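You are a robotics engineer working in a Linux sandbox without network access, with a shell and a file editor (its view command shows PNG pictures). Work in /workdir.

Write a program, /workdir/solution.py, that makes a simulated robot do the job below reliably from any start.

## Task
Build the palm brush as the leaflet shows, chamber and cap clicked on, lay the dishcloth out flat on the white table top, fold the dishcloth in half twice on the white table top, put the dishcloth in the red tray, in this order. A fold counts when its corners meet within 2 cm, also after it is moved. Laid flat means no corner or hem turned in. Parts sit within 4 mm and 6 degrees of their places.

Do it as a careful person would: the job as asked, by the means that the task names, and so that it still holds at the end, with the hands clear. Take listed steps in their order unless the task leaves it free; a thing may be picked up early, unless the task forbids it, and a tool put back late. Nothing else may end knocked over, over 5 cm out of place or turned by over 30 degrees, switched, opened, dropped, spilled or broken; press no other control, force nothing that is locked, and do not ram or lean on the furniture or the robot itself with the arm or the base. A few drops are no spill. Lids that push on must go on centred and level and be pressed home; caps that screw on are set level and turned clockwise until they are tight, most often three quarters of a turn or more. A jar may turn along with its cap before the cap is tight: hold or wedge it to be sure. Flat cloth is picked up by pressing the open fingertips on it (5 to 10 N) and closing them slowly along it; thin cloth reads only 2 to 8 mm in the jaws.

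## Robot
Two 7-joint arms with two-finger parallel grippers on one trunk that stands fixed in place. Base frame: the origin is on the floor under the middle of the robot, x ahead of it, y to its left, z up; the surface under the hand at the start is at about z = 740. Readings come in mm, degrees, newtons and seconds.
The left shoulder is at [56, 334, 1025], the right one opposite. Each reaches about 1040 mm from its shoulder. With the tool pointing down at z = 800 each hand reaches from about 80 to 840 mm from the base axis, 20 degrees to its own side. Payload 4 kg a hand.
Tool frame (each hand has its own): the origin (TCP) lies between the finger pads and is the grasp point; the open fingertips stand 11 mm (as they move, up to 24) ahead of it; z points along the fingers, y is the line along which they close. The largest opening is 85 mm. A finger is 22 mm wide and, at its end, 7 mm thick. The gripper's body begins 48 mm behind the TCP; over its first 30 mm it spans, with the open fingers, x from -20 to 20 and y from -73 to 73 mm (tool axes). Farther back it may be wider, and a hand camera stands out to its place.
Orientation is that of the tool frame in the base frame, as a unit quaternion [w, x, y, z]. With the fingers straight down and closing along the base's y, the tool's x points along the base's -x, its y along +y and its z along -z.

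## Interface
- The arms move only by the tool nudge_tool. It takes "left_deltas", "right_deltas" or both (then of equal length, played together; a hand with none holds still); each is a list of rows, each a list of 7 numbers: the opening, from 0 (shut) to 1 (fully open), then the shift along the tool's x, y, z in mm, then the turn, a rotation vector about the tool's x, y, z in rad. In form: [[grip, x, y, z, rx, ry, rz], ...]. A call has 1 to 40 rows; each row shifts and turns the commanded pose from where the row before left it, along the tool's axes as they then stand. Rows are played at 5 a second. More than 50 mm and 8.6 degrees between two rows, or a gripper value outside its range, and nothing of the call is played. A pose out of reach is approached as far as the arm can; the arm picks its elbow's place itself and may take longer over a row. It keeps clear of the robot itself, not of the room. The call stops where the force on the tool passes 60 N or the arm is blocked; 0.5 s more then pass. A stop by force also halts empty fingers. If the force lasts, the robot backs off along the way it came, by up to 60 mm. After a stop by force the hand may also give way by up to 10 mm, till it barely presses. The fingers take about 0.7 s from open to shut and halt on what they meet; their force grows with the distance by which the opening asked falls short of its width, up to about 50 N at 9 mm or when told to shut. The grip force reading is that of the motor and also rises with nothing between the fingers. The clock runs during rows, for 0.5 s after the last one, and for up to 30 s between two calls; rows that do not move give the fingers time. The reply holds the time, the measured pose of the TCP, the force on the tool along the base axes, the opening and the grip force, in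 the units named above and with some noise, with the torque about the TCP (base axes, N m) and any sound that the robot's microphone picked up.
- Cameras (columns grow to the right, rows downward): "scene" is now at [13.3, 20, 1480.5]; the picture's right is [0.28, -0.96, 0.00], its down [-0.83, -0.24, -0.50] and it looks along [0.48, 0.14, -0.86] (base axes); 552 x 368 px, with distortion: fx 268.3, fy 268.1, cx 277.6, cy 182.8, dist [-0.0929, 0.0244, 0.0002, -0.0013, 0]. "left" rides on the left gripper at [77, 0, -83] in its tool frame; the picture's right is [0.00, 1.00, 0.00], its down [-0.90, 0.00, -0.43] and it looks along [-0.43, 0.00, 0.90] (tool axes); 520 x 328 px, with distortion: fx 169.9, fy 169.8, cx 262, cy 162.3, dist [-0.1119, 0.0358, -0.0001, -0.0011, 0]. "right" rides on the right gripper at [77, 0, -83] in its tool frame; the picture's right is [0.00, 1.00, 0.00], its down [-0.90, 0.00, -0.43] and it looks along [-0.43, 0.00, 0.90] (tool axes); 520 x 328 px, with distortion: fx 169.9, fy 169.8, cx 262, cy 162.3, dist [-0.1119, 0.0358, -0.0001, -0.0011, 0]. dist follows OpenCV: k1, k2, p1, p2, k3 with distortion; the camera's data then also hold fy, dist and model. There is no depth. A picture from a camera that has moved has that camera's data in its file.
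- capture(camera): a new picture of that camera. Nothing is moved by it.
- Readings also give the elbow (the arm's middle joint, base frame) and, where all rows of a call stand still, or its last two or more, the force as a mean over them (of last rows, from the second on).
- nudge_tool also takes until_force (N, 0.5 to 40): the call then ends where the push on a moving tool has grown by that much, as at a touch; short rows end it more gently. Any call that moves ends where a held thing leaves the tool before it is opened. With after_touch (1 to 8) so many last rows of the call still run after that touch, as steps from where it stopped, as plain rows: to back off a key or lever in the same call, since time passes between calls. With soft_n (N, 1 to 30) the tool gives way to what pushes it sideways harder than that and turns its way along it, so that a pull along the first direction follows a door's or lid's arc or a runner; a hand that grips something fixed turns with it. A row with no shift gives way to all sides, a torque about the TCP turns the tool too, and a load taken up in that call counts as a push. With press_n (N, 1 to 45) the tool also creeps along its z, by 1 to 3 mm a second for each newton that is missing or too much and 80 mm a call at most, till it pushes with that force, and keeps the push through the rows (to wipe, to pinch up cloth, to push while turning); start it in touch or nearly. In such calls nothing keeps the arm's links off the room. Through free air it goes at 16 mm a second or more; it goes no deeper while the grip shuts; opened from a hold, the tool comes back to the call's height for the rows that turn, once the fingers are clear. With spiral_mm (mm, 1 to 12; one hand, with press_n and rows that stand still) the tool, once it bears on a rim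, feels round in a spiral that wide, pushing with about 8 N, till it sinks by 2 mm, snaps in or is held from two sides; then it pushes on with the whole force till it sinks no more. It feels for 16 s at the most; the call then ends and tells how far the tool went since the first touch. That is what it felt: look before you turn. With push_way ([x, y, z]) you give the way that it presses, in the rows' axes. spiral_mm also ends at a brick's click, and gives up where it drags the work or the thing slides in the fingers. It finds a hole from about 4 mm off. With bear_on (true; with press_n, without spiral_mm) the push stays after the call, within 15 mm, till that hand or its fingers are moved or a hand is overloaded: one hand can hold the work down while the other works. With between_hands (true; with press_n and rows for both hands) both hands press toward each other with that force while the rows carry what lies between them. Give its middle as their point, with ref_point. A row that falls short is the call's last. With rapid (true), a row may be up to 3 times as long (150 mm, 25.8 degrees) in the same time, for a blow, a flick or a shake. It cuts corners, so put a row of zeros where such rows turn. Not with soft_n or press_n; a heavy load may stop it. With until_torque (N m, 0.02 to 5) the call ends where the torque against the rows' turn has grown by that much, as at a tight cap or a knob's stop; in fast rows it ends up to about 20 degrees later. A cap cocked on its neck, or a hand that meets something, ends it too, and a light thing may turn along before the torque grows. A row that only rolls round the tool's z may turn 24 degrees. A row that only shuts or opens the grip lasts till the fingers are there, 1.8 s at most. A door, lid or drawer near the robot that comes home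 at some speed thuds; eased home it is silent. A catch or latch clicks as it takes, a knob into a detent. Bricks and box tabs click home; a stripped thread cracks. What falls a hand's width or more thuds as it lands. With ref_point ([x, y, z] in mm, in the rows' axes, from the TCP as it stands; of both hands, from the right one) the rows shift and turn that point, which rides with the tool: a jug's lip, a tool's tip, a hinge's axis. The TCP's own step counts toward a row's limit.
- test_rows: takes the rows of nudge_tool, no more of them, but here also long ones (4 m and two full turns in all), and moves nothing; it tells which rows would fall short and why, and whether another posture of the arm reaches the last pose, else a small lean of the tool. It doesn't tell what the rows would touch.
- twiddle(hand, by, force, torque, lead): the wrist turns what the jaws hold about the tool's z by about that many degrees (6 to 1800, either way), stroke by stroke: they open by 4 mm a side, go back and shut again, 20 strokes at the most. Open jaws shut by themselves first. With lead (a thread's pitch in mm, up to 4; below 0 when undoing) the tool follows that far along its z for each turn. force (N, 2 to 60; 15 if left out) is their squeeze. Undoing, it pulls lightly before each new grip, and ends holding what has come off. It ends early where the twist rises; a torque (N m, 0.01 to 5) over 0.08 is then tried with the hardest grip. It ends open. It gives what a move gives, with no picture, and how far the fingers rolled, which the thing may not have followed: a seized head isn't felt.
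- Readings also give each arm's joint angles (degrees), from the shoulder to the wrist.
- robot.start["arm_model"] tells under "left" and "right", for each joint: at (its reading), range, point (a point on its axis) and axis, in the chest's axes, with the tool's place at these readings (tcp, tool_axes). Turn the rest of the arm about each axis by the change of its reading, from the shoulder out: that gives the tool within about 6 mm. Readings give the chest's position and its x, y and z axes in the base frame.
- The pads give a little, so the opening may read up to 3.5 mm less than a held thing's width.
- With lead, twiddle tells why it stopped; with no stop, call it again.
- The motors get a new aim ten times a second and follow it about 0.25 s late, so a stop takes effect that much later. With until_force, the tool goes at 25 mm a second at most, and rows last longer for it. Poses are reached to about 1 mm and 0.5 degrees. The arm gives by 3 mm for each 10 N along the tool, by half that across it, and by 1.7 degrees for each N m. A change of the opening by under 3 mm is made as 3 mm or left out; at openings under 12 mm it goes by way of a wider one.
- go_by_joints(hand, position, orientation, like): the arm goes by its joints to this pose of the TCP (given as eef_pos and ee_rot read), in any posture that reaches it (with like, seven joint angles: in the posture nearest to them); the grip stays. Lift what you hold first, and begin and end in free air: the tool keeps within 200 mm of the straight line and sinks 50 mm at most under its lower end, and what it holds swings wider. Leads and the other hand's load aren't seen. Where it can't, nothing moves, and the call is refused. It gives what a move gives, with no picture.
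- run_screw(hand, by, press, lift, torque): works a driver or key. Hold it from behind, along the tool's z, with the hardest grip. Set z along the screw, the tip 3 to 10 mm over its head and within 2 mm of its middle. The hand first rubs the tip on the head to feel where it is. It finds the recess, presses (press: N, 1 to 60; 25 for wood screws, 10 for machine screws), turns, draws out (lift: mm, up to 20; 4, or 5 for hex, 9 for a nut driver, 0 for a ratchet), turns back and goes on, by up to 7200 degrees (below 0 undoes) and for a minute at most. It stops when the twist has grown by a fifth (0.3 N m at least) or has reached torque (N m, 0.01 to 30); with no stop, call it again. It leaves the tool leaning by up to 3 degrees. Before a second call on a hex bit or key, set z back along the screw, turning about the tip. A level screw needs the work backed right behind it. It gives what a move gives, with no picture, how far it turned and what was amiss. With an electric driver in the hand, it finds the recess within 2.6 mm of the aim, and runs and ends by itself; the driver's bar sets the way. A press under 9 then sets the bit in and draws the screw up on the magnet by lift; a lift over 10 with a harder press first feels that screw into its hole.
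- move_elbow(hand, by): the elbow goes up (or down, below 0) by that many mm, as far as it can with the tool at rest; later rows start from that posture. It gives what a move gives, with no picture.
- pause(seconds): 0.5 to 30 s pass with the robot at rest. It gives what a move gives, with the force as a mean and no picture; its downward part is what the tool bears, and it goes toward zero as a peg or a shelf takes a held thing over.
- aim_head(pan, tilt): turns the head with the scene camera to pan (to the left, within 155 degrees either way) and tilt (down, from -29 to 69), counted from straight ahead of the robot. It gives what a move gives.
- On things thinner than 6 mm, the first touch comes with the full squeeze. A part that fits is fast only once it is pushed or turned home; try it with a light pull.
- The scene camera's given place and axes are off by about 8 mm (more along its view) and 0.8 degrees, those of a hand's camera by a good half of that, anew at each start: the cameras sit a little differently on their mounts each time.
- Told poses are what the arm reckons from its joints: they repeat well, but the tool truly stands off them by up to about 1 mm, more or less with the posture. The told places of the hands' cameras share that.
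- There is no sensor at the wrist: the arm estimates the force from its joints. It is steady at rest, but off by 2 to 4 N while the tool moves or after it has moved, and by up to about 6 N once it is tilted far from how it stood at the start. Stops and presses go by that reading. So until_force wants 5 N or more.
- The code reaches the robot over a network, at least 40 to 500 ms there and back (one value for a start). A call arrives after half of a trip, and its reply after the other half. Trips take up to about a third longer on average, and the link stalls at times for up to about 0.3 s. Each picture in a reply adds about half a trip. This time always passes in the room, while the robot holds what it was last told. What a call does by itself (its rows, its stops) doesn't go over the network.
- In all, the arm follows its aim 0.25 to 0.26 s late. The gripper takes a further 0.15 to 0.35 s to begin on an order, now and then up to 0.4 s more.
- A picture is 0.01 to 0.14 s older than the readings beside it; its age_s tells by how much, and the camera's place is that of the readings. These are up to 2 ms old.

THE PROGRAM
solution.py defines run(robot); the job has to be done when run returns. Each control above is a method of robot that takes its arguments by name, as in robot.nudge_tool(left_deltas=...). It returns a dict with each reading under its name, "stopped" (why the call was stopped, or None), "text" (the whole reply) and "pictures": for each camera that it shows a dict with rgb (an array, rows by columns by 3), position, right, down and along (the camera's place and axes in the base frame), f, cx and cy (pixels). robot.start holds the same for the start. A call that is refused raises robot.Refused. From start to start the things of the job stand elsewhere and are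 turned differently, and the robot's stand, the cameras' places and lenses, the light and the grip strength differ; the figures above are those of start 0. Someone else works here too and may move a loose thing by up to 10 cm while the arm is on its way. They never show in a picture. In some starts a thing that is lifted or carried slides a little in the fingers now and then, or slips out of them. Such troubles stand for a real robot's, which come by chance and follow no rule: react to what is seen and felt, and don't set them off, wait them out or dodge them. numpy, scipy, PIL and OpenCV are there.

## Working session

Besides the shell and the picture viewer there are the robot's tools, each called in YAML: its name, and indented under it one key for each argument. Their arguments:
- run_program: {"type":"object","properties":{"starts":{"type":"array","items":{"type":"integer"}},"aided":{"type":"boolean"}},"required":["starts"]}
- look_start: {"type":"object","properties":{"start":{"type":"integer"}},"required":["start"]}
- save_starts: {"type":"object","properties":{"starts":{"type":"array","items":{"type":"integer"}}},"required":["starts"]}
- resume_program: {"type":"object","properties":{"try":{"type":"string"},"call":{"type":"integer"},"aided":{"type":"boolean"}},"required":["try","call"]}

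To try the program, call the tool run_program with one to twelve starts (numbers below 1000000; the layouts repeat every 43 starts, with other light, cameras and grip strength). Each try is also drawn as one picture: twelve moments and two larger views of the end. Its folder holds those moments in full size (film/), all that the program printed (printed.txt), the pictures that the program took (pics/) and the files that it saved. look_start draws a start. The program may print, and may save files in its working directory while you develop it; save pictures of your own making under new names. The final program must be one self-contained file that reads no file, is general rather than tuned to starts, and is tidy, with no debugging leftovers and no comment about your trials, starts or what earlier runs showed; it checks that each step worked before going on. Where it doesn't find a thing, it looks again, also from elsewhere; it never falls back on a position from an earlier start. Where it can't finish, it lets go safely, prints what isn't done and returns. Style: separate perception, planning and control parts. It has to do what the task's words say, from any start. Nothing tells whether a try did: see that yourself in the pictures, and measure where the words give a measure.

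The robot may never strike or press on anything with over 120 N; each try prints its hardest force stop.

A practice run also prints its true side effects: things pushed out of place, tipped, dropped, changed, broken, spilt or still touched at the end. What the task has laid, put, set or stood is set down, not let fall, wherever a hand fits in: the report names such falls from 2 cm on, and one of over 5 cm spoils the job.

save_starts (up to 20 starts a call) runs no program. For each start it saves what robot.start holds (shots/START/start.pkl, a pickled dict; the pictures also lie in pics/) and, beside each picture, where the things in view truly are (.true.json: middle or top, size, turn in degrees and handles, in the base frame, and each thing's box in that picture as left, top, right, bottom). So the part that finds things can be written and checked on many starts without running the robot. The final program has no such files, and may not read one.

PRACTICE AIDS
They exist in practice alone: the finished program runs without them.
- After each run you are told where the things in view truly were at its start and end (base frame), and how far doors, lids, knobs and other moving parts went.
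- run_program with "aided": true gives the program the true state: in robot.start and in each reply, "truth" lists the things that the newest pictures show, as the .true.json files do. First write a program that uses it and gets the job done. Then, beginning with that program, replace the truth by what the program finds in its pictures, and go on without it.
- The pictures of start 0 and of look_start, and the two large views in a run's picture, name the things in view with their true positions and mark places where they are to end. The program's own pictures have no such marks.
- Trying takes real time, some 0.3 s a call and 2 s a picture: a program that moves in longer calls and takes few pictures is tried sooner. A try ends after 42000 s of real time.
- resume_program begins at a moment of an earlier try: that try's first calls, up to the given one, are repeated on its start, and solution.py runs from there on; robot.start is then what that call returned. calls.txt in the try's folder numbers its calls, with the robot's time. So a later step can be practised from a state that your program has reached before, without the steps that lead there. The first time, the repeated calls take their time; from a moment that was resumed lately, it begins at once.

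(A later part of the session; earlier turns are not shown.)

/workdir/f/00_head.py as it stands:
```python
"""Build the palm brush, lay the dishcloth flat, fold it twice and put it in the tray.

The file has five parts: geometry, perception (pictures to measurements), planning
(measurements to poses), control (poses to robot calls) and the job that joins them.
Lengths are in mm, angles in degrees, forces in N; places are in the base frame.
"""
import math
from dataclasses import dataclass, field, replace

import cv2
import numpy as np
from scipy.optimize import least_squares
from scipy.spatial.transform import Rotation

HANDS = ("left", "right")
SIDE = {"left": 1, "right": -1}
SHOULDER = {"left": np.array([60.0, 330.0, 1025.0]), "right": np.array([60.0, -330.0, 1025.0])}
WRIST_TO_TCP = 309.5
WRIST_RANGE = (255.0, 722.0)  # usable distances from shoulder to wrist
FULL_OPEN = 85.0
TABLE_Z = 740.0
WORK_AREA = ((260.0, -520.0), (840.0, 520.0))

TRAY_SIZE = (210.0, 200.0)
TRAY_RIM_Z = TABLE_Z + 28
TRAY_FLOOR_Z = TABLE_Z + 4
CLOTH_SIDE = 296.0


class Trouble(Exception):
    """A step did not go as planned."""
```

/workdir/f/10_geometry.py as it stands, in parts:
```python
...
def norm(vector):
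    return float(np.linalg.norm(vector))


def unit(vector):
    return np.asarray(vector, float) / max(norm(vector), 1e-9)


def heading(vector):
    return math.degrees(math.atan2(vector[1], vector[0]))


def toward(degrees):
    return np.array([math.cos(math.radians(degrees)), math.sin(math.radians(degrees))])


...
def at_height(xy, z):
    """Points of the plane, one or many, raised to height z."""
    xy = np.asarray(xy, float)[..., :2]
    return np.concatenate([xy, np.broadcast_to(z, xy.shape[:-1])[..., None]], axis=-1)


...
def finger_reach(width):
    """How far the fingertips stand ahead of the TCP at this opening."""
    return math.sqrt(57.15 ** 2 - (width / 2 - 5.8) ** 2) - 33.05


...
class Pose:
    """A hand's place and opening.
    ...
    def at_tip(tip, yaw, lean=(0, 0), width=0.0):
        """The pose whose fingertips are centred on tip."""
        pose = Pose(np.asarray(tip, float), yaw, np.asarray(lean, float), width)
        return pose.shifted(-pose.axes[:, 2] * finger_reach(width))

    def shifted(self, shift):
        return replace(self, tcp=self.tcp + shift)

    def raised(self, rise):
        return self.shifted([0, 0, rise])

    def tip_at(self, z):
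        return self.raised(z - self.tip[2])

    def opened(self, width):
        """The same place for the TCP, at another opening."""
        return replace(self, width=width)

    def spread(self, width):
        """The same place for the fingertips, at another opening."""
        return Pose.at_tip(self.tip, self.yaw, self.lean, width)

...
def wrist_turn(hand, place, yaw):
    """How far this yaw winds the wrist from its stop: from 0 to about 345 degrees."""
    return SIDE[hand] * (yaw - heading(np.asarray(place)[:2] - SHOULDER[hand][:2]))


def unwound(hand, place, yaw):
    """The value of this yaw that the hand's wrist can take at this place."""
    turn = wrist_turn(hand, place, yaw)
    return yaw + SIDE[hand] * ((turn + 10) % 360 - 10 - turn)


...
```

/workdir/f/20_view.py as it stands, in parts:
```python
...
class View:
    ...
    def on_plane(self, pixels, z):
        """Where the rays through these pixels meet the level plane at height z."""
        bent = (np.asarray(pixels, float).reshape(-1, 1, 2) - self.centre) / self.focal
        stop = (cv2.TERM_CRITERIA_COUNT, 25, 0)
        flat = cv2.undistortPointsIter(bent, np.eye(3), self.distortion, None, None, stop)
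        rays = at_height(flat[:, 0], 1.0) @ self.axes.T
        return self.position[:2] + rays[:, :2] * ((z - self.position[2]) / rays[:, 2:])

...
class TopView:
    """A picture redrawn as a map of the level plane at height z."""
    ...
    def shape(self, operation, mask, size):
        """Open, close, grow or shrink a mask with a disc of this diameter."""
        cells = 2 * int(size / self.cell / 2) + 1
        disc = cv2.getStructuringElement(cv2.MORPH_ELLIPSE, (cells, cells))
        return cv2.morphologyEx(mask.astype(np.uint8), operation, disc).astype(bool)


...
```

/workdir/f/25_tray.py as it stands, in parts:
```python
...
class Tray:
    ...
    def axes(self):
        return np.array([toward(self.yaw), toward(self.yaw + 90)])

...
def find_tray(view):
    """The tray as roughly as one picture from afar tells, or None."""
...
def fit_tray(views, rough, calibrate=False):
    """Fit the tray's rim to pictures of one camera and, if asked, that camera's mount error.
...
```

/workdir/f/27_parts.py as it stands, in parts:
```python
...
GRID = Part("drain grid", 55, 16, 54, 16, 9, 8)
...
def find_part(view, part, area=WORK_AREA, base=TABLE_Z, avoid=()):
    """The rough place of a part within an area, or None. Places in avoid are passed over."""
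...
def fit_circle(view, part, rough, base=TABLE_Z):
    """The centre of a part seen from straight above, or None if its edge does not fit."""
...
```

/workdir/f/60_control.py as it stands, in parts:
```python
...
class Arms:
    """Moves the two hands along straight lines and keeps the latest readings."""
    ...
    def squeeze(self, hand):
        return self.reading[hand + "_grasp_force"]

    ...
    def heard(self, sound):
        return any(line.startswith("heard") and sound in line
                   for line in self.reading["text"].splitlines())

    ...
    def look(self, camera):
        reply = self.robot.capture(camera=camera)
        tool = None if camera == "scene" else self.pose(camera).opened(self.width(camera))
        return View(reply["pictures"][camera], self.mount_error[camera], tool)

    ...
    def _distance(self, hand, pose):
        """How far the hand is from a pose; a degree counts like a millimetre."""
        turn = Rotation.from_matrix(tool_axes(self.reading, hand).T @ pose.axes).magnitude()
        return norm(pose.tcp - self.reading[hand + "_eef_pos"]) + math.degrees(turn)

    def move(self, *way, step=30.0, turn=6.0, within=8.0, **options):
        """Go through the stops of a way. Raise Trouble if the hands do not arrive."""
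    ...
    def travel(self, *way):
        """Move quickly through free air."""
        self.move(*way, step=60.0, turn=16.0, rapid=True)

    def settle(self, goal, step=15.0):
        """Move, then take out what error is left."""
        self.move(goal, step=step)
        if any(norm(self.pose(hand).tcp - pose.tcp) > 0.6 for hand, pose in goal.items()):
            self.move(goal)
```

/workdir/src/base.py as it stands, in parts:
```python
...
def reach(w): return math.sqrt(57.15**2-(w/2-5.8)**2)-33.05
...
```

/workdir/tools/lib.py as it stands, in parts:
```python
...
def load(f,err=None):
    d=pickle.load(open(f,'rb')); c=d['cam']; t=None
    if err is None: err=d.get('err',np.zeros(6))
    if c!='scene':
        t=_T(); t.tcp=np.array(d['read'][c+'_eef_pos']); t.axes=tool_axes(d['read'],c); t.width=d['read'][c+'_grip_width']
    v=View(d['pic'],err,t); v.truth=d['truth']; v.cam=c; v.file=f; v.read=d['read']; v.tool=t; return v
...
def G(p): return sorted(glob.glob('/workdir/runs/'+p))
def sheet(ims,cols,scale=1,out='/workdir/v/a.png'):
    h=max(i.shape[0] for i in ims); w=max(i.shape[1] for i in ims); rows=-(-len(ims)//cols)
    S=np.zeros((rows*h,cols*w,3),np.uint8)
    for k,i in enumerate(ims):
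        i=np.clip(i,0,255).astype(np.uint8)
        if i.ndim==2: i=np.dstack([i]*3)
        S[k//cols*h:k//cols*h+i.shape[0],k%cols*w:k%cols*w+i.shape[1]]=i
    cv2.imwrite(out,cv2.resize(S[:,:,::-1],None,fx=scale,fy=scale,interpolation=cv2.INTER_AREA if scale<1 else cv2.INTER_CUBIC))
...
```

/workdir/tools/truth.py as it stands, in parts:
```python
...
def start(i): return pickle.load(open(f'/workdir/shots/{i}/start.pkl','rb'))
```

```bash
cd /workdir && cat > /tmp/a.py <<'E'
exec(open('/workdir/tools/lib.py').read())
v=load(G('058_start5/*over*')[0])
print(v.on_plane([[160,45],[287,44]],1005),v.on_plane([[170,133],[286,133]],740))
E
python /tmp/a.py
cat > f/50_reach.py <<'E'
# ======================================================================================
# Planning
# ======================================================================================

def within_reach(hand, pose):
    distance = norm(pose.wrist - SHOULDER[hand])
    return WRIST_RANGE[0] <= distance <= WRIST_RANGE[1]


def reaching(hand, pose):
    """The pose, leant toward the hand's shoulder about the fingertips as far as reach demands."""
    back = unit(SHOULDER[hand][:2] - pose.tcp[:2])
    for angle in range(0, 50):
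        leant = Pose.at_tip(pose.tip, pose.yaw, pose.lean + back * angle, pose.width)
        if norm(leant.wrist - SHOULDER[hand]) <= WRIST_RANGE[1]:
            return leant
    raise Trouble(f"the {hand} hand cannot reach that far")


def usable_yaws(hand, place, step=15):
    """The yaws that the hand's wrist can take at a place."""
    bearing = heading(np.asarray(place)[:2] - SHOULDER[hand][:2])
    return [bearing + SIDE[hand] * turn for turn in range(15, 321, step)]


def nearer_hand(place):
    return min(HANDS, key=lambda hand: norm(place[:2] - SHOULDER[hand][:2]))


def parked(hand):
    """Out to the side, where the hand hides nothing from the head's camera."""
    return Pose.at_tip([330, SIDE[hand] * 520, 1030], SIDE[hand] * 90, width=FULL_OPEN)


def camera_above(hand, place, tip_z, yaw, width):
    """The pose that holds the hand's camera straight above a place."""
    pose = Pose.at_tip(at_height(place + toward(yaw) * CAMERA_ON_TOOL[0], tip_z), yaw, width=width)
    for _ in range(3):
        pose = reaching(hand, Pose.at_tip(pose.tip, yaw, width=width))
        pose = pose.shifted(at_height(place - (pose.tcp + pose.axes @ CAMERA_ON_TOOL)[:2], 0.0))
    return reaching(hand, pose)


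def hand_spheres(pose):
    """Spheres that cover the hand: their centres and radii."""
    half, tip = pose.width / 2, finger_reach(pose.width)
    spheres = [[*CAMERA_ON_TOOL + [0, 0, -12], 32], [0, 0, -100, 42], [0, 0, -160, 46], [0, 0, -60, 24]]
    for side in (-1, 1):
        spheres += [[x, side * (half + 4), tip - 5, 5] for x in (-6, 6)]
        spheres += [[0, side * (half + 5), tip - 22, 11], [0, side * (half + 15), tip - 45, 14],
                    [0, side * (48 + 0.26 * half), -52, 16]]
    spheres = np.array(spheres, float)
    return pose.tcp + spheres[:, :3] @ pose.axes.T, spheres[:, 3]


class Obstacles:
    """Upright columns (x, y, top), and the leaflets, which lean back behind whatever is farthest."""

    def __init__(self, columns, target):
        columns = np.asarray(columns, float).reshape(-1, 3)
        self.columns = columns[np.linalg.norm(columns[:, :2] - target, axis=1) < 330]
        self.leaflet_foot = max(700.0, target[0] + 45)

    def clearance(self, pose):
        """The least distance from the hand to an obstacle, 40 mm at most."""
        centres, radii = hand_spheres(pose)
        behind = self.leaflet_foot + LEAFLET_SLOPE * (centres[:, 2] - TABLE_Z) - centres[:, 0]
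        gaps = behind / math.hypot(1, LEAFLET_SLOPE)
        if len(self.columns):
            offsets = centres[:, None] - self.columns
            offsets[..., 2] = np.maximum(offsets[..., 2], 0)
            gaps = np.minimum(gaps, np.linalg.norm(offsets, axis=-1).min(axis=1))
        return min(40.0, float((gaps - radii).min()))


def plan_view(hand, place, tip_z, yaw, width, obstacles):
    """A clear pose for looking straight down at a place, with about this yaw if possible."""
    poses = [camera_above(hand, place, tip_z, other, width) for other in [yaw, *usable_yaws(hand, place, 30)]]
    poses = [pose for pose in poses if 5 < wrist_turn(hand, pose.tcp, pose.yaw) < 330]
    return max(poses, key=lambda pose: min(obstacles.clearance(pose), 15)
               - 0.02 * abs(pose.yaw - yaw) - 0.4 * norm(pose.lean))
E
cat > f/52_brushplan.py <<'E'
def plan_grip(hand, tip, pitch, width, obstacles):
    """The clearest pose at this pitch about the closing line, with its merit; None if out of reach."""
    best = None
    for yaw in usable_yaws(hand, tip):
        pose = Pose.at_tip(tip, yaw, toward(yaw) * pitch, width)
        if all(within_reach(hand, pose.raised(rise)) for rise in (0, 40)):
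            merit = min(obstacles.clearance(pose), 16) - 0.004 * abs(wrist_turn(hand, tip, yaw) - 150)
            if best is None or merit > best[1]:
                best = pose, merit
    return best


def plan_transfer(part, source, target, columns):
    """The hand and its poses for taking a part at source and setting it down upright at target.

    Both are places of the part's underside.
    """
    width = min(part.diameter + 22, FULL_OPEN)
    around = [Obstacles(away_from(columns, place, 45 if place[2] > TABLE_Z else 0), place[:2])
              for place in (source, target)]
    plans = []
    for hand in HANDS:
        for pitch in (0, 6, -6, 12, -12, 18, -18, 24, -24, 32, -32):
            lift = [0, 0, part.grip_height + 11 * math.sin(math.radians(abs(pitch))) * (part is not GRID)]
            grips = [plan_grip(hand, place + lift, pitch, width, near) for place, near in zip((source, target), around)]
            if None not in grips:
                far = max(norm(place[:2] - SHOULDER[hand][:2]) for place in (source, target))
                merit = min(grips[0][1], grips[1][1]) - 0.3 * abs(pitch) - 0.004 * far
                plans.append((merit, hand, grips[0][0], grips[1][0]))
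    if not plans:
        raise Trouble(f"neither hand reaches both the {part.name} and its place")
    return max(plans, key=lambda plan: plan[0])[1:]


def plan_push(place, width, columns):
    """The hand and its pose for pushing straight down on the top of the brush."""
    hand = nearer_hand(place)
    obstacles = Obstacles(away_from(columns, place, 45), place[:2])
    for pitch in (0, 4, -4, 8, -8, 12, -12, 18, -18, 24, -24):
        grip = plan_grip(hand, place, pitch, width, obstacles)
        if grip:
            return hand, grip[0]
    raise Trouble("the brush is out of reach")
E
cat >> f/27_parts.py <<'E'


def columns_of(place, radius, top):
    """Columns (x, y, top) that fill a circle."""
    rings = [place + toward(angle) * r for r in (radius, radius / 2) for angle in range(0, 360, 15)]
    return at_height([place, *rings], top)


def away_from(columns, place, distance):
    return columns[np.linalg.norm(columns[:, :2] - place[:2], axis=1) >= distance]


def find_clutter(view):
    """Columns (x, y, top) for all the coloured things that the head's camera sees on the table."""
    top = TopView(view, TABLE_Z + 20, (200, -700), (860, 640), 7.0)
    coloured = top.shape(cv2.MORPH_CLOSE, (np.hypot(top.red, top.blue) > 0.25) & top.seen, 25)
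    cloth = (top.blue - top.red > 0.3) & (top.blue > 0.15)
    return at_height(top.places, np.where(cloth, TABLE_Z + 60, TRAY_RIM_Z))[coloured]
E
python - <<'E'
s=open('/workdir/f/00_head.py').read()
s=s.replace('''FULL_OPEN = 85.0
''','''CAMERA_ON_TOOL = np.array([77.0, 0.0, -83.0])
FULL_OPEN = 85.0
''').replace('''CLOTH_SIDE = 296.0
''','''CLOTH_SIDE = 296.0
LEAFLET_SLOPE = 0.45  # how far a leaflet leans back for each mm of its height
''')
open('/workdir/f/00_head.py','w').write(s)
E
```

```text
[[889.35 383.1 ]
 [884.05 -30.57]] [[748.04 398.04]
 [744.87 -30.81]]
```

```bash
cd /workdir && sed -i 's/LEAFLET_SLOPE = 0.45/LEAFLET_SLOPE = 0.5/' f/00_head.py && cat >> f/60_control.py <<'E'

    def fly(self, goal, over=CRUISE_Z):
        """Go up until the fingertips are at height over, across, and down to the goal."""
        def high(hand, pose):
            return reaching(hand, pose.tip_at(max(pose.tip[2], over)))
        way = [{hand: high(hand, self.pose(hand)) for hand in goal},
               {hand: high(hand, pose) for hand, pose in goal.items()}, goal]
        if any(self.holds(hand) for hand in goal):
            self.move(*way, step=40.0, turn=8.0)
        else:
            self.travel(*way)

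    def rise(self, hands, by):
        self.move({hand: reaching(hand, self.pose(hand).raised(by)) for hand in hands}, step=15.0)

    def park(self):
        goal = {hand: parked(hand) for hand in HANDS
                if self._distance(hand, parked(hand)) > 10}
        if goal:
            self.fly(goal)

    # Fingers and forces

    def holds(self, hand):
        return self.asked_width[hand] < self.width(hand) - 0.8 and self.squeeze(hand) > 5

    def set_width(self, hands, width):
        self.move({hand: self.pose(hand).opened(width) for hand in hands})

    def press(self, hands, force, widths, **options):
        """Push along the fingers with this force while they go through these openings."""
        rows = [[float(width) / FULL_OPEN, 0, 0, 0, 0, 0, 0] for width in widths]
        self.reading.update(self.robot.nudge_tool(**{hand + "_deltas": rows for hand in hands},
                                                  press_n=force, **options))
        self.asked_width.update({hand: float(widths[-1]) for hand in hands})

    def press_down(self, hand, force, rows):
        """Push straight down, however the hand leans."""
        down = [float(x) for x in -self.pose(hand).axes[2]]
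        self.press([hand], force, [self.asked_width[hand]] * rows, push_way=down)
E
sed -i 's/^FULL_OPEN = 85.0/FULL_OPEN = 85.0\nCRUISE_Z = 890.0  # fingertips at this height pass over everything on the table/' f/00_head.py
cat > f/70_job.py <<'E'
# ======================================================================================
# The job
# ======================================================================================

def report(text):
    print(text)


def persist(what, step, tries, recover):
    """Do a step, recovering and starting it anew when it goes wrong."""
    for _ in range(tries):
        try:
            return step()
        except Trouble as trouble:
            report(f"{what}: {trouble}")
            recover()
    raise Trouble(f"could not {what}")


class Lookout:
    """Takes the pictures that tell where things are."""

    def __init__(self, arms):
        self.arms = arms
        arms.park()
        arms.robot.aim_head(pan=0, tilt=56)

    def overview(self):
        self.arms.park()
        return self.arms.look("scene")

    def search(self, find, what):
        """Find something from the head or, failing that, with each hand from high above."""
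        found = find(self.overview())
        for hand in HANDS:
            for place in ([620, SIDE[hand] * 120], [400, SIDE[hand] * 250]):
                if found is None:
                    yaw = unwound(hand, place, SIDE[hand] * 180)
                    self.arms.fly({hand: camera_above(hand, np.array(place, float), 1030, yaw, FULL_OPEN)})
                    found = find(self.arms.look(hand))
                    self.arms.park()
        if found is None:
            raise Trouble(f"the {what} is not to be seen")
        return found

    def calibrate(self, hand):
        """Learn how the hand's camera sits on its mount from four pictures of the tray."""
        rough, views = self.search(find_tray, "tray"), []
        for turn, z in ((45, 990), (135, 900), (225, 900), (315, 990)):
            yaw = heading(rough.centre - SHOULDER[hand][:2]) + SIDE[hand] * turn
            self.arms.fly({hand: camera_above(hand, rough.centre - toward(yaw) * 45, z, yaw, FULL_OPEN)})
            views.append(self.arms.look(hand))
        tray, error, misfit = fit_tray(views, rough, calibrate=True)
        if misfit > 1.2:
            raise Trouble("the pictures of the tray do not agree")
        self.arms.mount_error[hand] = error
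        view = self.overview()
        rough = find_tray(view)
        if rough is not None and norm(tray.centre - rough.centre) < 30:
            self.arms.mount_error["scene"][:3] += at_height(tray.centre - rough.centre, 0.0) @ view.told_axes
E
cat > f/72_brush.py <<'E'
class BrushBuilder:
    """Stacks the parts in the dish: grid, head, chamber, cap."""

    def __init__(self, arms, lookout):
        self.arms, self.lookout = arms, lookout
        self.columns = np.zeros((0, 3))
        self.place = None  # of the brush
        self.held = None  # the hand that holds a part, and the pose at which it took it

    def build(self):
        for below, part in zip((DISH, DISH, HEAD, CHAMBER), BRUSH[1:]):
            persist(f"fit the {part.name}", lambda: self.fit(part, below), 5, self.let_go)
            report(f"The {part.name} is in place.")

    def fit(self, part, below):
        source = self.survey(part, below)
        target = at_height(self.place, TABLE_Z + max(part.seat_height, 24))
        hand, take, put = plan_transfer(part, source, target, self.columns)
        centre = self.measure(hand, part, source, take.yaw, take.width)
        self.pick(hand, part, take.shifted(at_height(centre - source[:2], 0.0)))
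        self.set_down(hand, part, below, put.shifted(-at_height(self.place, 0.0)))
        if part.clicks:
            self.click(part)
        self.check(part, below)

    def survey(self, part, below):
        """Find the brush, the next part and whatever is in the way; return the part's place."""
        self.place = self.lookout.search(
            lambda view: find_part(view, below, base=TABLE_Z + below.seat_height), below.name)
        source = self.lookout.search(lambda view: find_part(view, part, avoid=[self.place]), part.name)
        view = self.lookout.overview()
        known = [(self.place, DISH.diameter / 2, DISH.height),
                 (self.place, below.diameter / 2, below.seat_height + below.height)]
        for other in BRUSH[BRUSH.index(part) + 1:]:
            place = find_part(view, other, avoid=[self.place, source])
            known += [] if place is None else [(place, other.diameter / 2, other.height)]
        self.columns = away_from(find_clutter(view), source, part.diameter / 2 + 22)
        for place, radius, height in known:
            self.columns = np.vstack([away_from(self.columns, place, radius + 15),
                                      columns_of(place, radius, TABLE_Z + height)])
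        return at_height(source, TABLE_Z)

    def view_from_above(self, hand, place, tip_z, yaw, width):
        pose = plan_view(hand, place[:2], tip_z, yaw, width, Obstacles(self.columns, place[:2]))
        self.arms.fly({hand: pose})
        return self.arms.look(hand)

    def measure(self, hand, part, place, yaw, width, hanging=0.0):
        """The exact centre of a part whose underside is at about this place."""
        tip_z = max(place[2] + part.height + 15, TABLE_Z + 65) + hanging
        view = self.view_from_above(hand, place, tip_z, yaw, width)
        rough = find_part(view, part, (place[:2] - 25, place[:2] + 25), place[2])
        centre = None if rough is None else fit_circle(view, part, rough, place[2])
        if centre is None:
            raise Trouble(f"the {part.name} is not where it was seen")
        if norm(centre - view.position[:2]) > 14:
            return self.measure(hand, part, at_height(centre, place[2]), yaw, width, hanging)
        return centre

    def pick(self, hand, part, take):
        arms = self.arms
        arms.fly({hand: take.raised(38)}, over=arms.pose(hand).tip[2])
        arms.move({hand: take}, step=5.0, within=2.5, until_force=12)
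        arms.settle({hand: take})
        self.held = hand, take.spread(part.diameter)
        arms.move({hand: self.held[1].opened(part.diameter - 9)})
        arms.set_width([hand], part.diameter - 9)
        if abs(arms.width(hand) - part.diameter + 0.6) > 2.5:
            raise Trouble(f"the fingers missed the {part.name}")
        arms.rise([hand], 40)

    def set_down(self, hand, part, below, offset):
        """Set the held part on the one below; offset is the pose for that, less the brush's place."""
        arms, width = self.arms, part.diameter - 9
        self.place = self.measure(hand, below, at_height(self.place, TABLE_Z + below.seat_height),
                                  offset.yaw, width, hanging=part.grip_height)
        if not arms.holds(hand):
            raise Trouble(f"the {part.name} slipped out of the fingers")
        put = offset.shifted(at_height(self.place, 0.0)).spread(part.diameter).opened(width)
        arms.fly({hand: put.raised(30)}, over=put.tip[2] + 30)
        arms.settle({hand: put.raised(19 if part is CAP else 15)})
        arms.press_down(hand, 7, 12)
        short = arms.pose(hand).tcp[2] - put.tcp[2]
        report(f"  set down {short:.1f} high")
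        if short > 5.5:
            arms.rise([hand], 25)
            raise Trouble(f"the {part.name} did not go in")
        arms.set_width([hand], part.diameter + 10)
        self.held = None
        arms.rise([hand], 35)

    def click(self, part):
        """Push the part home with the fingertips, harder each time until it is heard to snap."""
        arms = self.arms
        top = at_height(self.place, TABLE_Z + part.seat_height + part.height)
        hand, push = plan_push(top, 26.0 if part is CHAMBER else 6.0, self.columns)
        if norm(arms.pose(hand).tip - top) > 100:
            arms.park()
        arms.fly({hand: push.raised(20)}, over=top[2] + 15)
        arms.settle({hand: push.raised(6)})
        clicked = False
        for force in (8, 20, 30, 38, 45, 45):
            arms.press_down(hand, force, 7)
            report(f"  push {force} {arms.pose(hand).tip - top} {arms.force(hand)}")
            clicked = arms.heard("snap") or arms.heard("click")
            if clicked:
                break
        arms.rise([hand], 30)
        if not clicked:
            raise Trouble(f"the {part.name} did not click")

    def check(self, part, below):
        hand = min(HANDS, key=lambda hand: norm(self.arms.pose(hand).tip[:2] - self.place))
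        place = at_height(self.place, TABLE_Z + part.seat_height)
        centre = self.measure(hand, part, place, self.arms.pose(hand).yaw, FULL_OPEN)
        report(f"  off by {centre - self.place}")
        if norm(centre - self.place) > 5:
            raise Trouble(f"the {part.name} sits off centre")

    def let_go(self):
        """Put a part that is still held back where it was taken, and open the hand."""
        if self.held:
            (hand, take), self.held = self.held, None
            if self.arms.holds(hand):
                self.arms.fly({hand: take.raised(20).opened(self.arms.asked_width[hand])})
                self.arms.press_down(hand, 7, 10)
            self.arms.set_width([hand], min(take.width + 16, FULL_OPEN))
            self.arms.rise([hand], 40)
E
cat > d/common.py <<'E'
import pickle, os, re
np.set_printoptions(precision=1,suppress=True,linewidth=200)
def startno(): return int(re.findall(r'start(\d+)',os.getcwd())[-1])
def runno(): return int(re.findall(r'(\d+)_start\d+',os.getcwd())[-1])
TRUTH={}; DEV={}
def note_truth(r):
    t=r.get('truth')
    if t is None: return
    if isinstance(t,dict) and 'things' in t: t=t['things']
    for x in t: TRUTH[x['name']]=x
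class Spy:
    """dev wrapper: records truth and pictures"""
    def __init__(s,robot):
        s.r=robot; s.start=robot.start; s.Refused=robot.Refused; s.last=dict(robot.start); s.n=0; s.calls=0; note_truth(robot.start); DEV['spy']=s
    def __getattr__(s,k):
        f=getattr(s.r,k)
        def g(**kw):
            r=f(**kw); note_truth(r); s.calls+=1
            if k=='capture':
                c=kw['camera']; s.n+=1
                pic=dict(r['pictures'][c]); pic['rgb']=np.asarray(pic['rgb'],np.uint8)
                pickle.dump({'cam':c,'pic':pic,'truth':dict(TRUTH),'err':DEV['arms'].mount_error[c].copy(),'read':{a:b for a,b in s.last.items() if a not in('pictures','truth','arm_model')}},open(f'v{s.n:03d}_{c}.pkl','wb'))
            elif k!='test_rows':
                s.last.update(r)
                x=[x[:150] for x in r['text'].split('\n') if 'reach' in x or 'meet' in x or ('stopped' in x) or 'heard' in x]
                if x: log('  ! '+str(x))
            return r
        return g
def log(text):
    s=DEV['spy']; line=f"{s.last['time']:.0f} c{s.calls} v{s.n} {text}"
    with open('log.txt','a') as f: f.write(line+'\n')
def report(text): log(text)
_init=Arms.__init__
def _i(s,r): DEV['arms']=s; _init(s,r)
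Arms.__init__=_i
E
cat > d/brush.py <<'E'
def tr(n): t=TRUTH.get(n); return t and (t['centre'],t['tilt'])
_m=BrushBuilder.measure
def _measure(s,hand,part,*a,**k):
    c=_m(s,hand,part,*a,**k); p=s.arms.pose(hand); t=TRUTH.get(part.name)
    log(f"    {hand} {part.name} err {c-t['centre'][:2] if t else c} fit {np.array(fit_circle.info)} lean {norm(p.lean):.0f}"); return c
BrushBuilder.measure=_measure
_p=BrushBuilder.pick
def _pick(s,hand,part,take):
    log(f"    pick lean {norm(take.lean):.0f} turn {wrist_turn(hand,take.tcp,take.yaw):.0f} clear {Obstacles(s.columns,take.tip[:2]).clearance(take):.0f}"); _p(s,hand,part,take)
BrushBuilder.pick=_pick
def run(robot):
    robot=Spy(robot); A=Arms(robot); L=Lookout(A)
    for h in HANDS: persist('calibrate',lambda:L.calibrate(h),3,A.park)
    log(str(A.mount_error))
    try: BrushBuilder(A,L).build()
    except Trouble as t: log(f'FAILED {t}')
    L.overview(); log(str([tr(p.name) for p in BRUSH]))
E
./mk brush
```

```text
(no output)
```

run_program:
  starts: [5,9]
  aided: true

```text
start 5: the program ran to its end; ended at 139 s after 106 calls; force stops 0; side effects: none; picture: runs/059_start5/film.png
truly, at the start (base frame, mm): drip dish middle [553.0, 116.0, 756.0], turned -101.0 degrees; drain grid middle [591.0, 211.0, 748.0], turned -179.0 degrees; bristle head middle [672.0, 175.0, 758.0], turned -65.0 degrees; soap chamber middle [583.0, 7.0, 759.0], turned 68.0 degrees; push cap middle [537.0, 334.0, 750.0], turned -26.0 degrees; dishcloth middle [536.0, -182.0, 761.0], its own corners [[492.0, -155.0, 741.0], [514.0, -251.0, 744.0], [612.0, -216.0, 741.0], [598.0, -61.0, 754.0]], 26% lying open; white table top top [610.0, 250.0, 740.0], turned 90.0 degrees; set tray top [354.0, 182.0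, 744.0], turned -86.0 degrees; sandal soap middle [455.0, 415.0, 749.0], turned -81.0 degrees; rose soap middle [370.0, 415.0, 749.0], turned -95.0 degrees; sampler box right back ear middle [511.0, 514.0, 741.0], turned to 0.0 degrees (shut 90.0, open 0.0); sampler box right side middle [422.0, 514.0, 741.0], turned to -0.0 degrees (shut 90.0, open 0.0); sampler box right lid wing middle [598.0, 525.0, 741.0], turned to 0.0 degrees (shut 90.0, open 0.0); sampler box right front ear middle [332.0, 514.0, 741.0], turned to -0.0 degrees (shut 90.0, open 0.0); sampler box back wall middle [512.0, 620.0, 741.0], turned to -0.0 degrees (shut 90.0, open 0.0); red tray middle [354.0, 182.0, 754.0], turned -86.0 degrees
truly, at the end (base frame, mm): drip dish middle [553.0, 116.0, 756.0], turned -101.0 degrees; drain grid middle [531.0, 189.0, 748.0], turned -175.0 degrees; bristle head middle [672.0, 175.0, 758.0], turned -65.0 degrees; soap chamber middle [583.0, 7.0, 759.0], turned 68.0 degrees; push cap middle [537.0, 334.0, 750.0], turned -26.0 degrees; dishcloth middle [536.0, -182.0, 761.0], its own corners [[492.0, -155.0, 741.0], [514.0, -251.0, 744.0], [612.0, -216.0, 741.0], [598.0, -61.0, 754.0]], 26% lying open; white table top top [610.0, 250.0, 740.0], turned 90.0 degrees; set tray top [354.0, 182.0, 744.0], turned -86.0 degrees; sampler box right front ear middle [332.0, 514.0, 741.0], turned to -0.0 degrees (shut 90.0, open 0.0); rose soap middle [370.0, 415.0, 749.0], turned -95.0 degrees; sampler box right side middle [422.0, 514.0, 741.0], turned to -0.0 degrees (shut 90.0, open 0.0); sampler box front wall middle [333.0, 620.0, 741.0], turned to -0.0 degrees (shut 90.0, open 0.0); sampler box wall top middle [305.0, 620.0, 741.0], turned to -0.0 degrees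 (shut 90.0, open 0.0); sampler box inner wall middle [278.0, 620.0, 741.0], turned to -0.0 degrees (shut 90.0, open 0.0); sampler box middle [422.0, 620.0, 741.0], turned -90.0 degrees; sandal soap middle [455.0, 415.0, 749.0], turned -81.0 degrees
truly, parts that move: sampler box right back ear turns from 90 (shut) to 0 (open) degrees: 0 at the start, 0 to 0 on the way, 0 at the end; sampler box right side turns from 90 (shut) to 0 (open) degrees: -0 at the start, -0 to -0 on the way, -0 at the end; sampler box right lid wing turns from 90 (shut) to 0 (open) degrees: 0 at the start, 0 to 0 on the way, 0 at the end; sampler box right front ear turns from 90 (shut) to 0 (open) degrees: -0 at the start, -0 to -0 on the way, -0 at the end; sampler box back wall turns from 90 (shut) to 0 (open) degrees: -0 at the start, -0 to -0 on the way, -0 at the end; sampler box front wall turns from 90 (shut) to 0 (open) degrees: -0 at the start, -0 to -0 on the way, -0 at the end; sampler box wall top turns from 90 (shut) to 0 (open) degrees: -0 at the start, -0 to -0 on the way, -0 at the end; sampler box inner wall turns from 90 (shut) to 0 (open) degrees: -0 at the start, -0 to -0 on the way, -0 at the end

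start 9: the program ran to its end; ended at 174 s after 114 calls; force stops 0; side effects: none; picture: runs/059_start9/film.png
truly, at the start (base frame, mm): drip dish middle [614.0, -40.0, 756.0], turned 76.0 degrees; drain grid middle [642.0, 222.0, 748.0], turned 97.0 degrees; bristle head middle [611.0, 124.0, 758.0], turned 105.0 degrees; soap chamber middle [739.0, 132.0, 759.0], turned -103.0 degrees; push cap middle [746.0, 49.0, 750.0], turned 151.0 degrees; dishcloth middle [647.0, -297.0, 758.0], its own corners [[606.0, -280.0, 741.0], [617.0, -375.0, 741.0], [792.0, -356.0, 742.0], [681.0, -155.0, 741.0]], 39% lying open; white table top top [660.0, 150.0, 740.0], turned 90.0 degrees; set tray top [396.0, 110.0, 744.0], turned -90.0 degrees; sandal soap middle [505.0, 315.0, 749.0], turned -81.0 degrees; rose soap middle [420.0, 315.0, 749.0], turned -95.0 degrees; red tray middle [396.0, 110.0, 754.0], turned -90.0 degrees; sampler box right side middle [472.0, 414.0, 741.0], turned to -0.0 degrees (shut 90.0, open 0.0); sampler box right back ear middle [561.0, 414.0, 741.0], turned to 0.0 degrees (shut 90.0, open 0.0); sampler box right front ear middle [382.0, 414.0, 741.0], turned to -0.0 degrees (shut 90.0, open 0.0); sampler box right lid wing middle [648.0, 425.0, 741.0], turned to 0.0 degrees (shut 90.0, open 0.0); sampler box middle [472.0, 520.0, 741.0], turned -90.0 degrees
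truly, at the end (base frame, mm): drip dish middle [614.0, -40.0, 756.0], turned 76.0 degrees; drain grid middle [644.0, 224.0, 748.0], turned 94.0 degrees; bristle head middle [611.0, 124.0, 758.0], turned 105.0 degrees; soap chamber middle [739.0, 132.0, 759.0], turned -103.0 degrees; push cap middle [746.0, 49.0, 750.0], turned 151.0 degrees; dishcloth middle [647.0, -297.0, 758.0], its own corners [[606.0, -280.0, 741.0], [617.0, -375.0, 741.0], [792.0, -356.0, 742.0], [681.0, -155.0, 741.0]], 39% lying open; white table top top [660.0, 150.0, 740.0], turned 90.0 degrees; set tray top [396.0, 110.0, 744.0], turned -90.0 degrees; sampler box inner wall middle [327.0, 520.0, 741.0], turned to -0.0 degrees (shut 90.0, open 0.0); sampler box wall top middle [355.0, 520.0, 741.0], turned to -0.0 degrees (shut 90.0, open 0.0); sampler box front wall middle [383.0, 520.0, 741.0], turned to -0.0 degrees (shut 90.0, open 0.0); sampler box right front ear middle [382.0, 414.0, 741.0], turned to -0.0 degrees (shut 90.0, open 0.0); sampler box left front ear middle [382.0, 626.0, 741.0], turned to -0.0 degrees (shut 90.0, open 0.0); sampler box middle [472.0, 520.0, 741.0], turned -90.0 degrees; sampler box right side middle [472.0, 414.0, 741.0], turned to -0.0 degrees (shut 90.0, open 0.0); sampler box left side middle [472.0, 626.0, 741.0], turned to -0.0 degrees (shut 90.0, open 0.0)
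truly, parts that move: sampler box right side turns from 90 (shut) to 0 (open) degrees: -0 at the start, -0 to -0 on the way, -0 at the end; sampler box right back ear turns from 90 (shut) to 0 (open) degrees: 0 at the start, 0 to 0 on the way, 0 at the end; sampler box right front ear turns from 90 (shut) to 0 (open) degrees: -0 at the start, -0 to -0 on the way, -0 at the end; sampler box right lid wing turns from 90 (shut) to 0 (open) degrees: 0 at the start, 0 to 0 on the way, 0 at the end; sampler box inner wall turns from 90 (shut) to 0 (open) degrees: -0 at the start, -0 to -0 on the way, -0 at the end; sampler box wall top turns from 90 (shut) to 0 (open) degrees: -0 at the start, -0 to -0 on the way, -0 at the end; sampler box front wall turns from 90 (shut) to 0 (open) degrees: -0 at the start, -0 to -0 on the way, -0 at the end; sampler box left front ear turns from 90 (shut) to 0 (open) degrees: -0 at the start, -0 to -0 on the way, -0 at the end
```

```bash
cd /workdir; cut -c1-200 runs/059_start5/log.txt | head -30; echo; cut -c1-200 runs/059_start9/log.txt | head -14
```

```text
35 c24 v12 {'left': array([ 1.3,  4.6, -3. , -0.5,  0. , -0. ]), 'right': array([-0.2, -2. ,  7.3, -0.1,  0.1,  0.1]), 'scene': array([ 0.6,  7. , -4.7,  0. ,  0. ,  0. ])}
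39 c29 v16     left drain grid err [ 0. -1.] fit [ 0.5  0.2 72. ] lean 0
39 c29 v16     pick lean 0 turn 135 clear 24
43 c31 v16   ! ["stopped in row 8 (left hand): the force on the tool changed by as much as was asked; the commanded pose now lies on the row's line, as far along as th"]
43 c31 v16 fit the drain grid: a move ended early (stopped in row 8 (left hand): the force on the tool changed by as much as was asked; the commanded pose now lies on the row's line, as far along as t
50 c37 v20     left drain grid err [ 0.5 -0.4] fit [ 0.5  0.1 72. ] lean 0
50 c37 v20     pick lean 0 turn 150 clear 23
61 c46 v21 fit the drain grid: the drip dish is not where it was seen
75 c56 v25     left drain grid err [ 0.3 -0.3] fit [ 0.4  0.2 72. ] lean 0
75 c56 v25     pick lean 0 turn 149 clear 23
85 c64 v26 fit the drain grid: the drip dish is not where it was seen
98 c74 v30     left drain grid err [-0.3 -0.2] fit [ 0.4  0.2 72. ] lean 0
98 c74 v30     pick lean 0 turn 149 clear 23
107 c80 v30   ! ['stopped in row 3 (left hand): the held thing left the tool; the commanded pose is now the measured one']
110 c83 v31 fit the drain grid: the drip dish is not where it was seen
118 c91 v35     left drain grid err [ 0.3 -0.2] fit [ 0.5  0.2 72. ] lean 1
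118 c91 v35     pick lean 0 turn 149 clear 22
129 c100 v36 fit the drain grid: the drip dish is not where it was seen
136 c104 v36 FAILED could not fit the drain grid
139 c106 v37 [([553.0, 116.0, 756.0], 0), ([531.0, 189.0, 748.0], 0), ([672.0, 175.0, 758.0], 0), ([583.0, 7.0, 759.0], 0), ([537.0, 334.0, 750.0], 0)]

37 c24 v12 {'left': array([ 1.7,  5.2,  7.5, -0.3, -0. , -0. ]), 'right': array([-4.6, -0.9,  1.6, -0.3,  0.4,  0.2]), 'scene': array([-7. ,  5.2, -3.5,  0. ,  0. ,  0. ])}
42 c29 v16     left drain grid err [-0.7 -0.6] fit [ 0.5  0.2 72. ] lean 0
42 c29 v16     pick lean 0 turn 149 clear 21
54 c37 v16   ! ['left hand out of reach, approached as far as the arm can: row 8 (row 8: joint 1 at its end (1 is at the shoulder); short by 9.0 mm and 1.0 degrees)']
54 c37 v16 fit the drain grid: a move ended early (out of reach)
70 c47 v20     left drain grid err [-0.3 -0.8] fit [ 0.5  0.2 72. ] lean 0
70 c47 v20     pick lean 0 turn 149 clear 22
82 c55 v20   ! ['left hand out of reach, approached as far as the arm can: row 8 (row 8: joint 1 at its end (1 is at the shoulder); short by 10.0 mm and 1.0 degrees)']
82 c55 v20 fit the drain grid: a move ended early (out of reach)
98 c65 v24     left drain grid err [ 0.3 -0.3] fit [ 0.6  0.2 72. ] lean 0
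98 c65 v24     pick lean 0 turn 149 clear 21
109 c73 v24   ! ['left hand out of reach, approached as far as the arm can: row 8 (row 8: joint 1 at its end (1 is at the shoulder); short by 15.0 mm and 2.0 degrees)']
109 c73 v24 fit the drain grid: a move ended early (out of reach)
124 c83 v28     left drain grid err [-0.6 -0. ] fit [ 0.6  0.2 72. ] lean 0
```

```bash
cd /workdir && cat > /tmp/a.py <<'E'
exec(open('/workdir/tools/lib.py').read())
for f in G('059_start9/v*')[:22]:
    v=load(f); print(f[-14:],v.read['left_joint angles'],v.read['left_elbow'],'|',v.read['right_joint angles'])
v=load(G('059_start5/v021*')[0]); c=np.array([553,116.]); r=find_part(v,DISH,(c-25,c+25)); print(r); print(fit_circle(v,DISH,c),fit_circle.info)
sheet([v.rgb],1,1.5)
E
python /tmp/a.py
```

```text
v001_scene.pkl [-44.3, 4.4, -9.6, 103.2, 0.8, 72.4, 124.6] [78.1, 355.9, 1443.9] | [-72.3, 6.9, -41.2, 102.1, 4.9, 72.9, 119.7]
/v002_left.pkl [3.4, 24.5, -39.6, 90.0, 16.0, 71.3, 123.1] [231.2, 327.1, 1409.1] | [-72.4, 6.8, -41.2, 102.1, 4.8, 72.9, 119.8]
/v003_left.pkl [51.9, 21.4, 29.0, 109.9, -12.9, 51.8, 61.5] [162.0, 210.0, 1415.1] | [-72.3, 6.8, -41.2, 102.1, 4.8, 72.9, 119.8]
/v004_left.pkl [85.6, 36.5, 74.5, 110.4, -39.2, 64.5, -6.5] [90.0, 76.0, 1359.0] | [-72.3, 6.8, -41.2, 102.2, 4.8, 72.9, 119.8]
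/v005_left.pkl [84.4, 50.3, 98.4, 92.8, -49.7, 94.9, -88.4] [103.9, 5.0, 1289.0] | [-72.3, 6.8, -41.2, 102.2, 4.8, 72.9, 119.8]
v006_scene.pkl [83.0, -45.1, 69.6, 104.5, 41.3, 93.3, 72.7] [33.9, 623.1, 1325.9] | [-72.3, 6.8, -41.2, 102.2, 4.8, 72.9, 119.8]
v007_scene.pkl [83.0, -45.1, 69.6, 104.5, 41.3, 93.3, 72.7] [33.9, 623.1, 1325.9] | [-72.3, 6.8, -41.2, 102.2, 4.8, 72.9, 119.8]
v008_right.pkl [83.0, -45.0, 69.7, 104.5, 41.3, 93.3, 72.5] [34.0, 622.1, 1327.1] | [28.1, 49.6, -58.3, 57.4, 40.6, 91.0, 113.8]
v009_right.pkl [83.0, -44.9, 69.7, 104.5, 41.3, 93.3, 72.5] [34.0, 622.1, 1327.1] | [55.3, 36.5, 9.4, 80.6, -6.7, 63.3, 53.0]
v010_right.pkl [83.0, -45.0, 69.7, 104.5, 41.3, 93.3, 72.5] [34.0, 622.1, 1327.1] | [91.3, 55.5, 77.3, 82.3, -53.9, 83.7, -7.3]
v011_right.pkl [83.0, -45.0, 69.7, 104.5, 41.3, 93.3, 72.5] [34.0, 622.1, 1327.1] | [84.3, 59.7, 91.2, 60.0, -63.4, 105.8, -102.6]
v012_scene.pkl [83.1, -45.0, 69.7, 104.5, 41.3, 93.3, 72.5] [34.0, 622.1, 1327.1] | [83.9, -46.6, 68.7, 104.8, 42.3, 94.5, 70.8]
v013_scene.pkl [83.1, -45.0, 69.7, 104.5, 41.3, 93.3, 72.5] [34.0, 622.1, 1327.1] | [83.9, -46.6, 68.7, 104.8, 42.3, 94.5, 70.8]
v014_scene.pkl [83.1, -45.0, 69.7, 104.5, 41.3, 93.3, 72.5] [34.0, 622.1, 1327.1] | [83.9, -46.6, 68.7, 104.8, 42.3, 94.5, 70.8]
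v015_scene.pkl [83.1, -45.0, 69.7, 104.5, 41.3, 93.3, 72.5] [34.0, 622.1, 1327.1] | [83.9, -46.6, 68.7, 104.8, 42.3, 94.5, 70.8]
/v016_left.pkl [154.9, -55.8, 124.1, 89.0, 50.4, 63.0, -2.0] [379.1, 462.0, 1266.0] | [84.0, -46.5, 68.8, 104.7, 42.3, 94.5, 70.7]
v017_scene.pkl [99.1, -65.9, 50.1, 104.6, 52.3, 117.9, 47.7] [128.0, 705.9, 1201.0] | [84.0, -46.5, 68.8, 104.8, 42.3, 94.4, 70.7]
v018_scene.pkl [99.1, -65.9, 50.1, 104.6, 52.3, 117.9, 47.7] [128.0, 705.9, 1201.0] | [84.0, -46.5, 68.8, 104.8, 42.3, 94.4, 70.7]
v019_scene.pkl [99.1, -65.9, 50.1, 104.6, 52.3, 117.9, 47.7] [128.0, 705.9, 1201.0] | [84.0, -46.5, 68.8, 104.8, 42.3, 94.4, 70.7]
/v020_left.pkl [148.7, -71.9, 97.6, 89.4, 71.5, 82.8, -14.4] [407.0, 526.0, 1161.0] | [84.0, -46.5, 68.8, 104.7, 42.3, 94.4, 70.7]
v021_scene.pkl [97.6, -64.6, 51.6, 104.5, 52.1, 115.8, 49.9] [118.1, 704.1, 1210.0] | [84.0, -46.5, 68.8, 104.7, 42.2, 94.4, 70.7]
v022_scene.pkl [97.6, -64.6, 51.6, 104.5, 52.1, 115.8, 49.9] [118.1, 704.1, 1210.0] | [84.0, -46.5, 68.8, 104.7, 42.2, 94.4, 70.7]
[553.  113.5]
None (np.float64(-4.009201203977785), np.float64(0.1272805202407561), np.int64(69))
```

View /workdir/v/a.png

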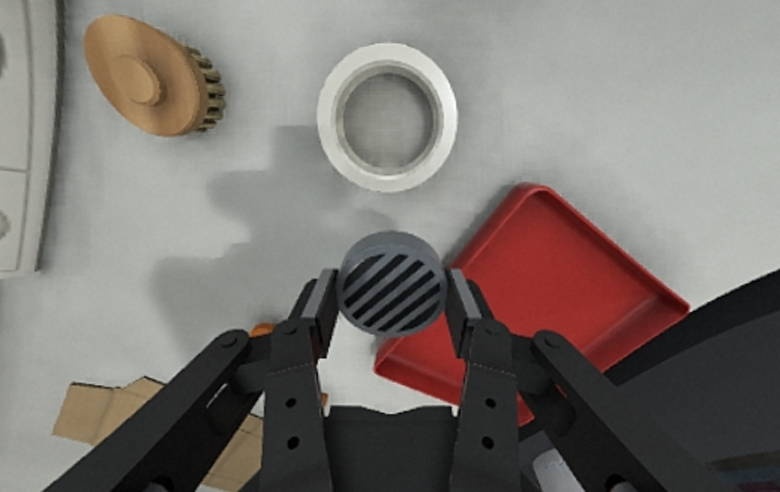

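```bash
cd /workdir && cat > d/post.py <<'E'
def run(robot):
    robot=Spy(robot); A=Arms(robot); h='left'
    def j(t): log(f"{t} {A.reading[h+'_joint angles']} {A.reading[h+'_elbow']} {A.reading[h+'_eef_pos']}")
    def byj(p):
        x,y,z,w=Rotation.from_matrix(p.axes).as_quat(); az=heading(p.tcp[:2]-SHOULDER[h][:2])
        A.reading.update(robot.go_by_joints(hand=h,position=[float(v) for v in p.tcp],orientation=[w,x,y,z],like=[-SIDE[h]*az,30,0,80,0,70,180-wrist_turn(h,p.tcp,p.yaw)])); A.asked_yaw[h]=p.yaw
        log(A.reading['text'][-300:].replace('\n','|')[-120:])
    A.travel({'right':parked('right')})
    p=Pose.at_tip([550,100,950],20,width=85); byj(p); j('byj')
    A.reading.update(robot.nudge_tool(left_deltas=[[1,0,0,0,0,0,-math.radians(23)]]*11)); A.asked_yaw[h]+=253; j('roll')
    A.travel({h:p}); j('back')
    A.move({h:replace(p,yaw=270)},turn=8); j('slow turn')
    byj(p); j('byj')
    A.travel({h:Pose.at_tip([600,-200,900],0,width=85)}); j('shift')
    A.travel({h:Pose.at_tip([600,400,900],40,width=85)}); j('shift')
    byj(parked(h)); j('park')
    byj(Pose.at_tip([560,-150,950],270,width=85)); j('byj')
    A.travel({h:Pose.at_tip([560,-150,780],270,width=85)}); j('down')
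    A.travel({h:Pose.at_tip([560,-150,950],90,width=85)}); j('up')
    byj(parked(h)); j('park')
E
./mk post
```

```text
(no output)
```

run_program:
  starts: [5]

```text
start 5: the program crashed; ended at 39 s after 7 calls; force stops 0; side effects: none; picture: runs/060_start5/film.png
truly, at the start (base frame, mm): drip dish middle [553.0, 116.0, 756.0], turned -101.0 degrees; drain grid middle [591.0, 211.0, 748.0], turned -179.0 degrees; bristle head middle [672.0, 175.0, 758.0], turned -65.0 degrees; soap chamber middle [583.0, 7.0, 759.0], turned 68.0 degrees; push cap middle [537.0, 334.0, 750.0], turned -26.0 degrees; dishcloth middle [536.0, -182.0, 761.0], its own corners [[492.0, -155.0, 741.0], [514.0, -251.0, 744.0], [612.0, -216.0, 741.0], [598.0, -61.0, 754.0]], 26% lying open; white table top top [610.0, 250.0, 740.0], turned 90.0 degrees; set tray top [354.0, 182.0, 744.0], turned -86.0 degrees; sandal soap middle [455.0, 415.0, 749.0], turned -81.0 degrees; rose soap middle [370.0, 415.0, 749.0], turned -95.0 degrees; sampler box right back ear middle [511.0, 514.0, 741.0], turned to 0.0 degrees (shut 90.0, open 0.0); sampler box right side middle [422.0, 514.0, 741.0], turned to -0.0 degrees (shut 90.0, open 0.0); sampler box right lid wing middle [598.0, 525.0, 741.0], turned to 0.0 degrees (shut 90.0, open 0.0); sampler box right front ear middle [332.0, 514.0, 741.0], turned to -0.0 degrees (shut 90.0, open 0.0); sampler box back wall middle [512.0, 620.0, 741.0], turned to -0.0 degrees (shut 90.0, open 0.0); red tray middle [354.0, 182.0, 754.0], turned -86.0 degrees
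truly, at the end (base frame, mm): drip dish middle [553.0, 116.0, 756.0], turned -101.0 degrees; drain grid middle [591.0, 211.0, 748.0], turned -179.0 degrees; bristle head middle [672.0, 175.0, 758.0], turned -65.0 degrees; soap chamber middle [583.0, 7.0, 759.0], turned 68.0 degrees; push cap middle [537.0, 334.0, 750.0], turned -26.0 degrees; dishcloth middle [536.0, -182.0, 761.0], its own corners [[492.0, -155.0, 741.0], [514.0, -251.0, 744.0], [612.0, -216.0, 741.0], [598.0, -61.0, 754.0]], 26% lying open; white table top top [610.0, 250.0, 740.0], turned 90.0 degrees; set tray top [354.0, 182.0, 744.0], turned -86.0 degrees; sweeper cover middle [580.0, -580.0, 757.0], turned -90.0 degrees; brush leaflet middle [827.0, 183.0, 873.0], turned -91.0 degrees; red tray middle [354.0, 182.0, 754.0], turned -86.0 degrees
truly, parts that move: sampler box right back ear turns from 90 (shut) to 0 (open) degrees: 0 at the start, 0 to 0 on the way, 0 at the end; sampler box right side turns from 90 (shut) to 0 (open) degrees: -0 at the start, -0 to -0 on the way, -0 at the end; sampler box right lid wing turns from 90 (shut) to 0 (open) degrees: 0 at the start, 0 to 0 on the way, 0 at the end; sampler box right front ear turns from 90 (shut) to 0 (open) degrees: -0 at the start, -0 to -0 on the way, -0 at the end; sampler box back wall turns from 90 (shut) to 0 (open) degrees: -0 at the start, -0 to -0 on the way, -0 at the end
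Traceback (most recent call last):
  File "solution.py", line 994, in run
    A.travel({h:Pose.at_tip([600,-200,900],0,width=85)}); j('shift')
    ~~~~~~~~^^^^^^^^^^^^^^^^^^^^^^^^^^^^^^^^^^^^^^^^^^^^
  File "solution.py", line 704, in travel
    self.move(*way, step=60.0, turn=16.0, rapid=True)
    ~~~~~~~~~^^^^^^^^^^^^^^^^^^^^^^^^^^^^^^^^^^^^^^^^
  File "solution.py", line 700, in move
    raise Trouble(f"a move ended early ({reason})")
<run_path>.Trouble: a move ended early (out of reach)
```

```bash
cd /workdir && cat runs/060_start5/log.txt | grep -v chest
```

```text
7 c2 v0 byj [23.7, 35.5, -2.4, 72.6, 1.4, 72.2, 133.9] [286.1, 236.9, 1368.2] [550.2, 99.7, 961.1]
11 c3 v0 roll [59.5, 52.8, 78.1, 74.4, -51.2, 90.4, -82.0] [241.0, 42.8, 1274.0] [549.8, 99.5, 961.3]
16 c4 v0 back [-5.7, 52.8, -71.2, 71.9, 49.2, 86.3, 101.7] [389.0, 371.9, 1284.1] [550.0, 100.2, 961.2]
23 c5 v0 slow turn [18.0, 36.2, -12.7, 72.4, 7.9, 72.4, -121.0] [297.0, 258.9, 1365.0] [550.5, 100.4, 960.8]
36 c6 v0 byj [23.2, 35.3, -3.4, 73.1, 2.1, 71.6, 133.2] [285.1, 239.2, 1369.1] [549.8, 99.8, 960.6]
38 c7 v0   ! ['left hand out of reach, approached as far as the arm can: row 5 (row 5: joint 4 at its end (1 is at the shoulder); short by 11.0 mm and 1.0 degrees)']
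```

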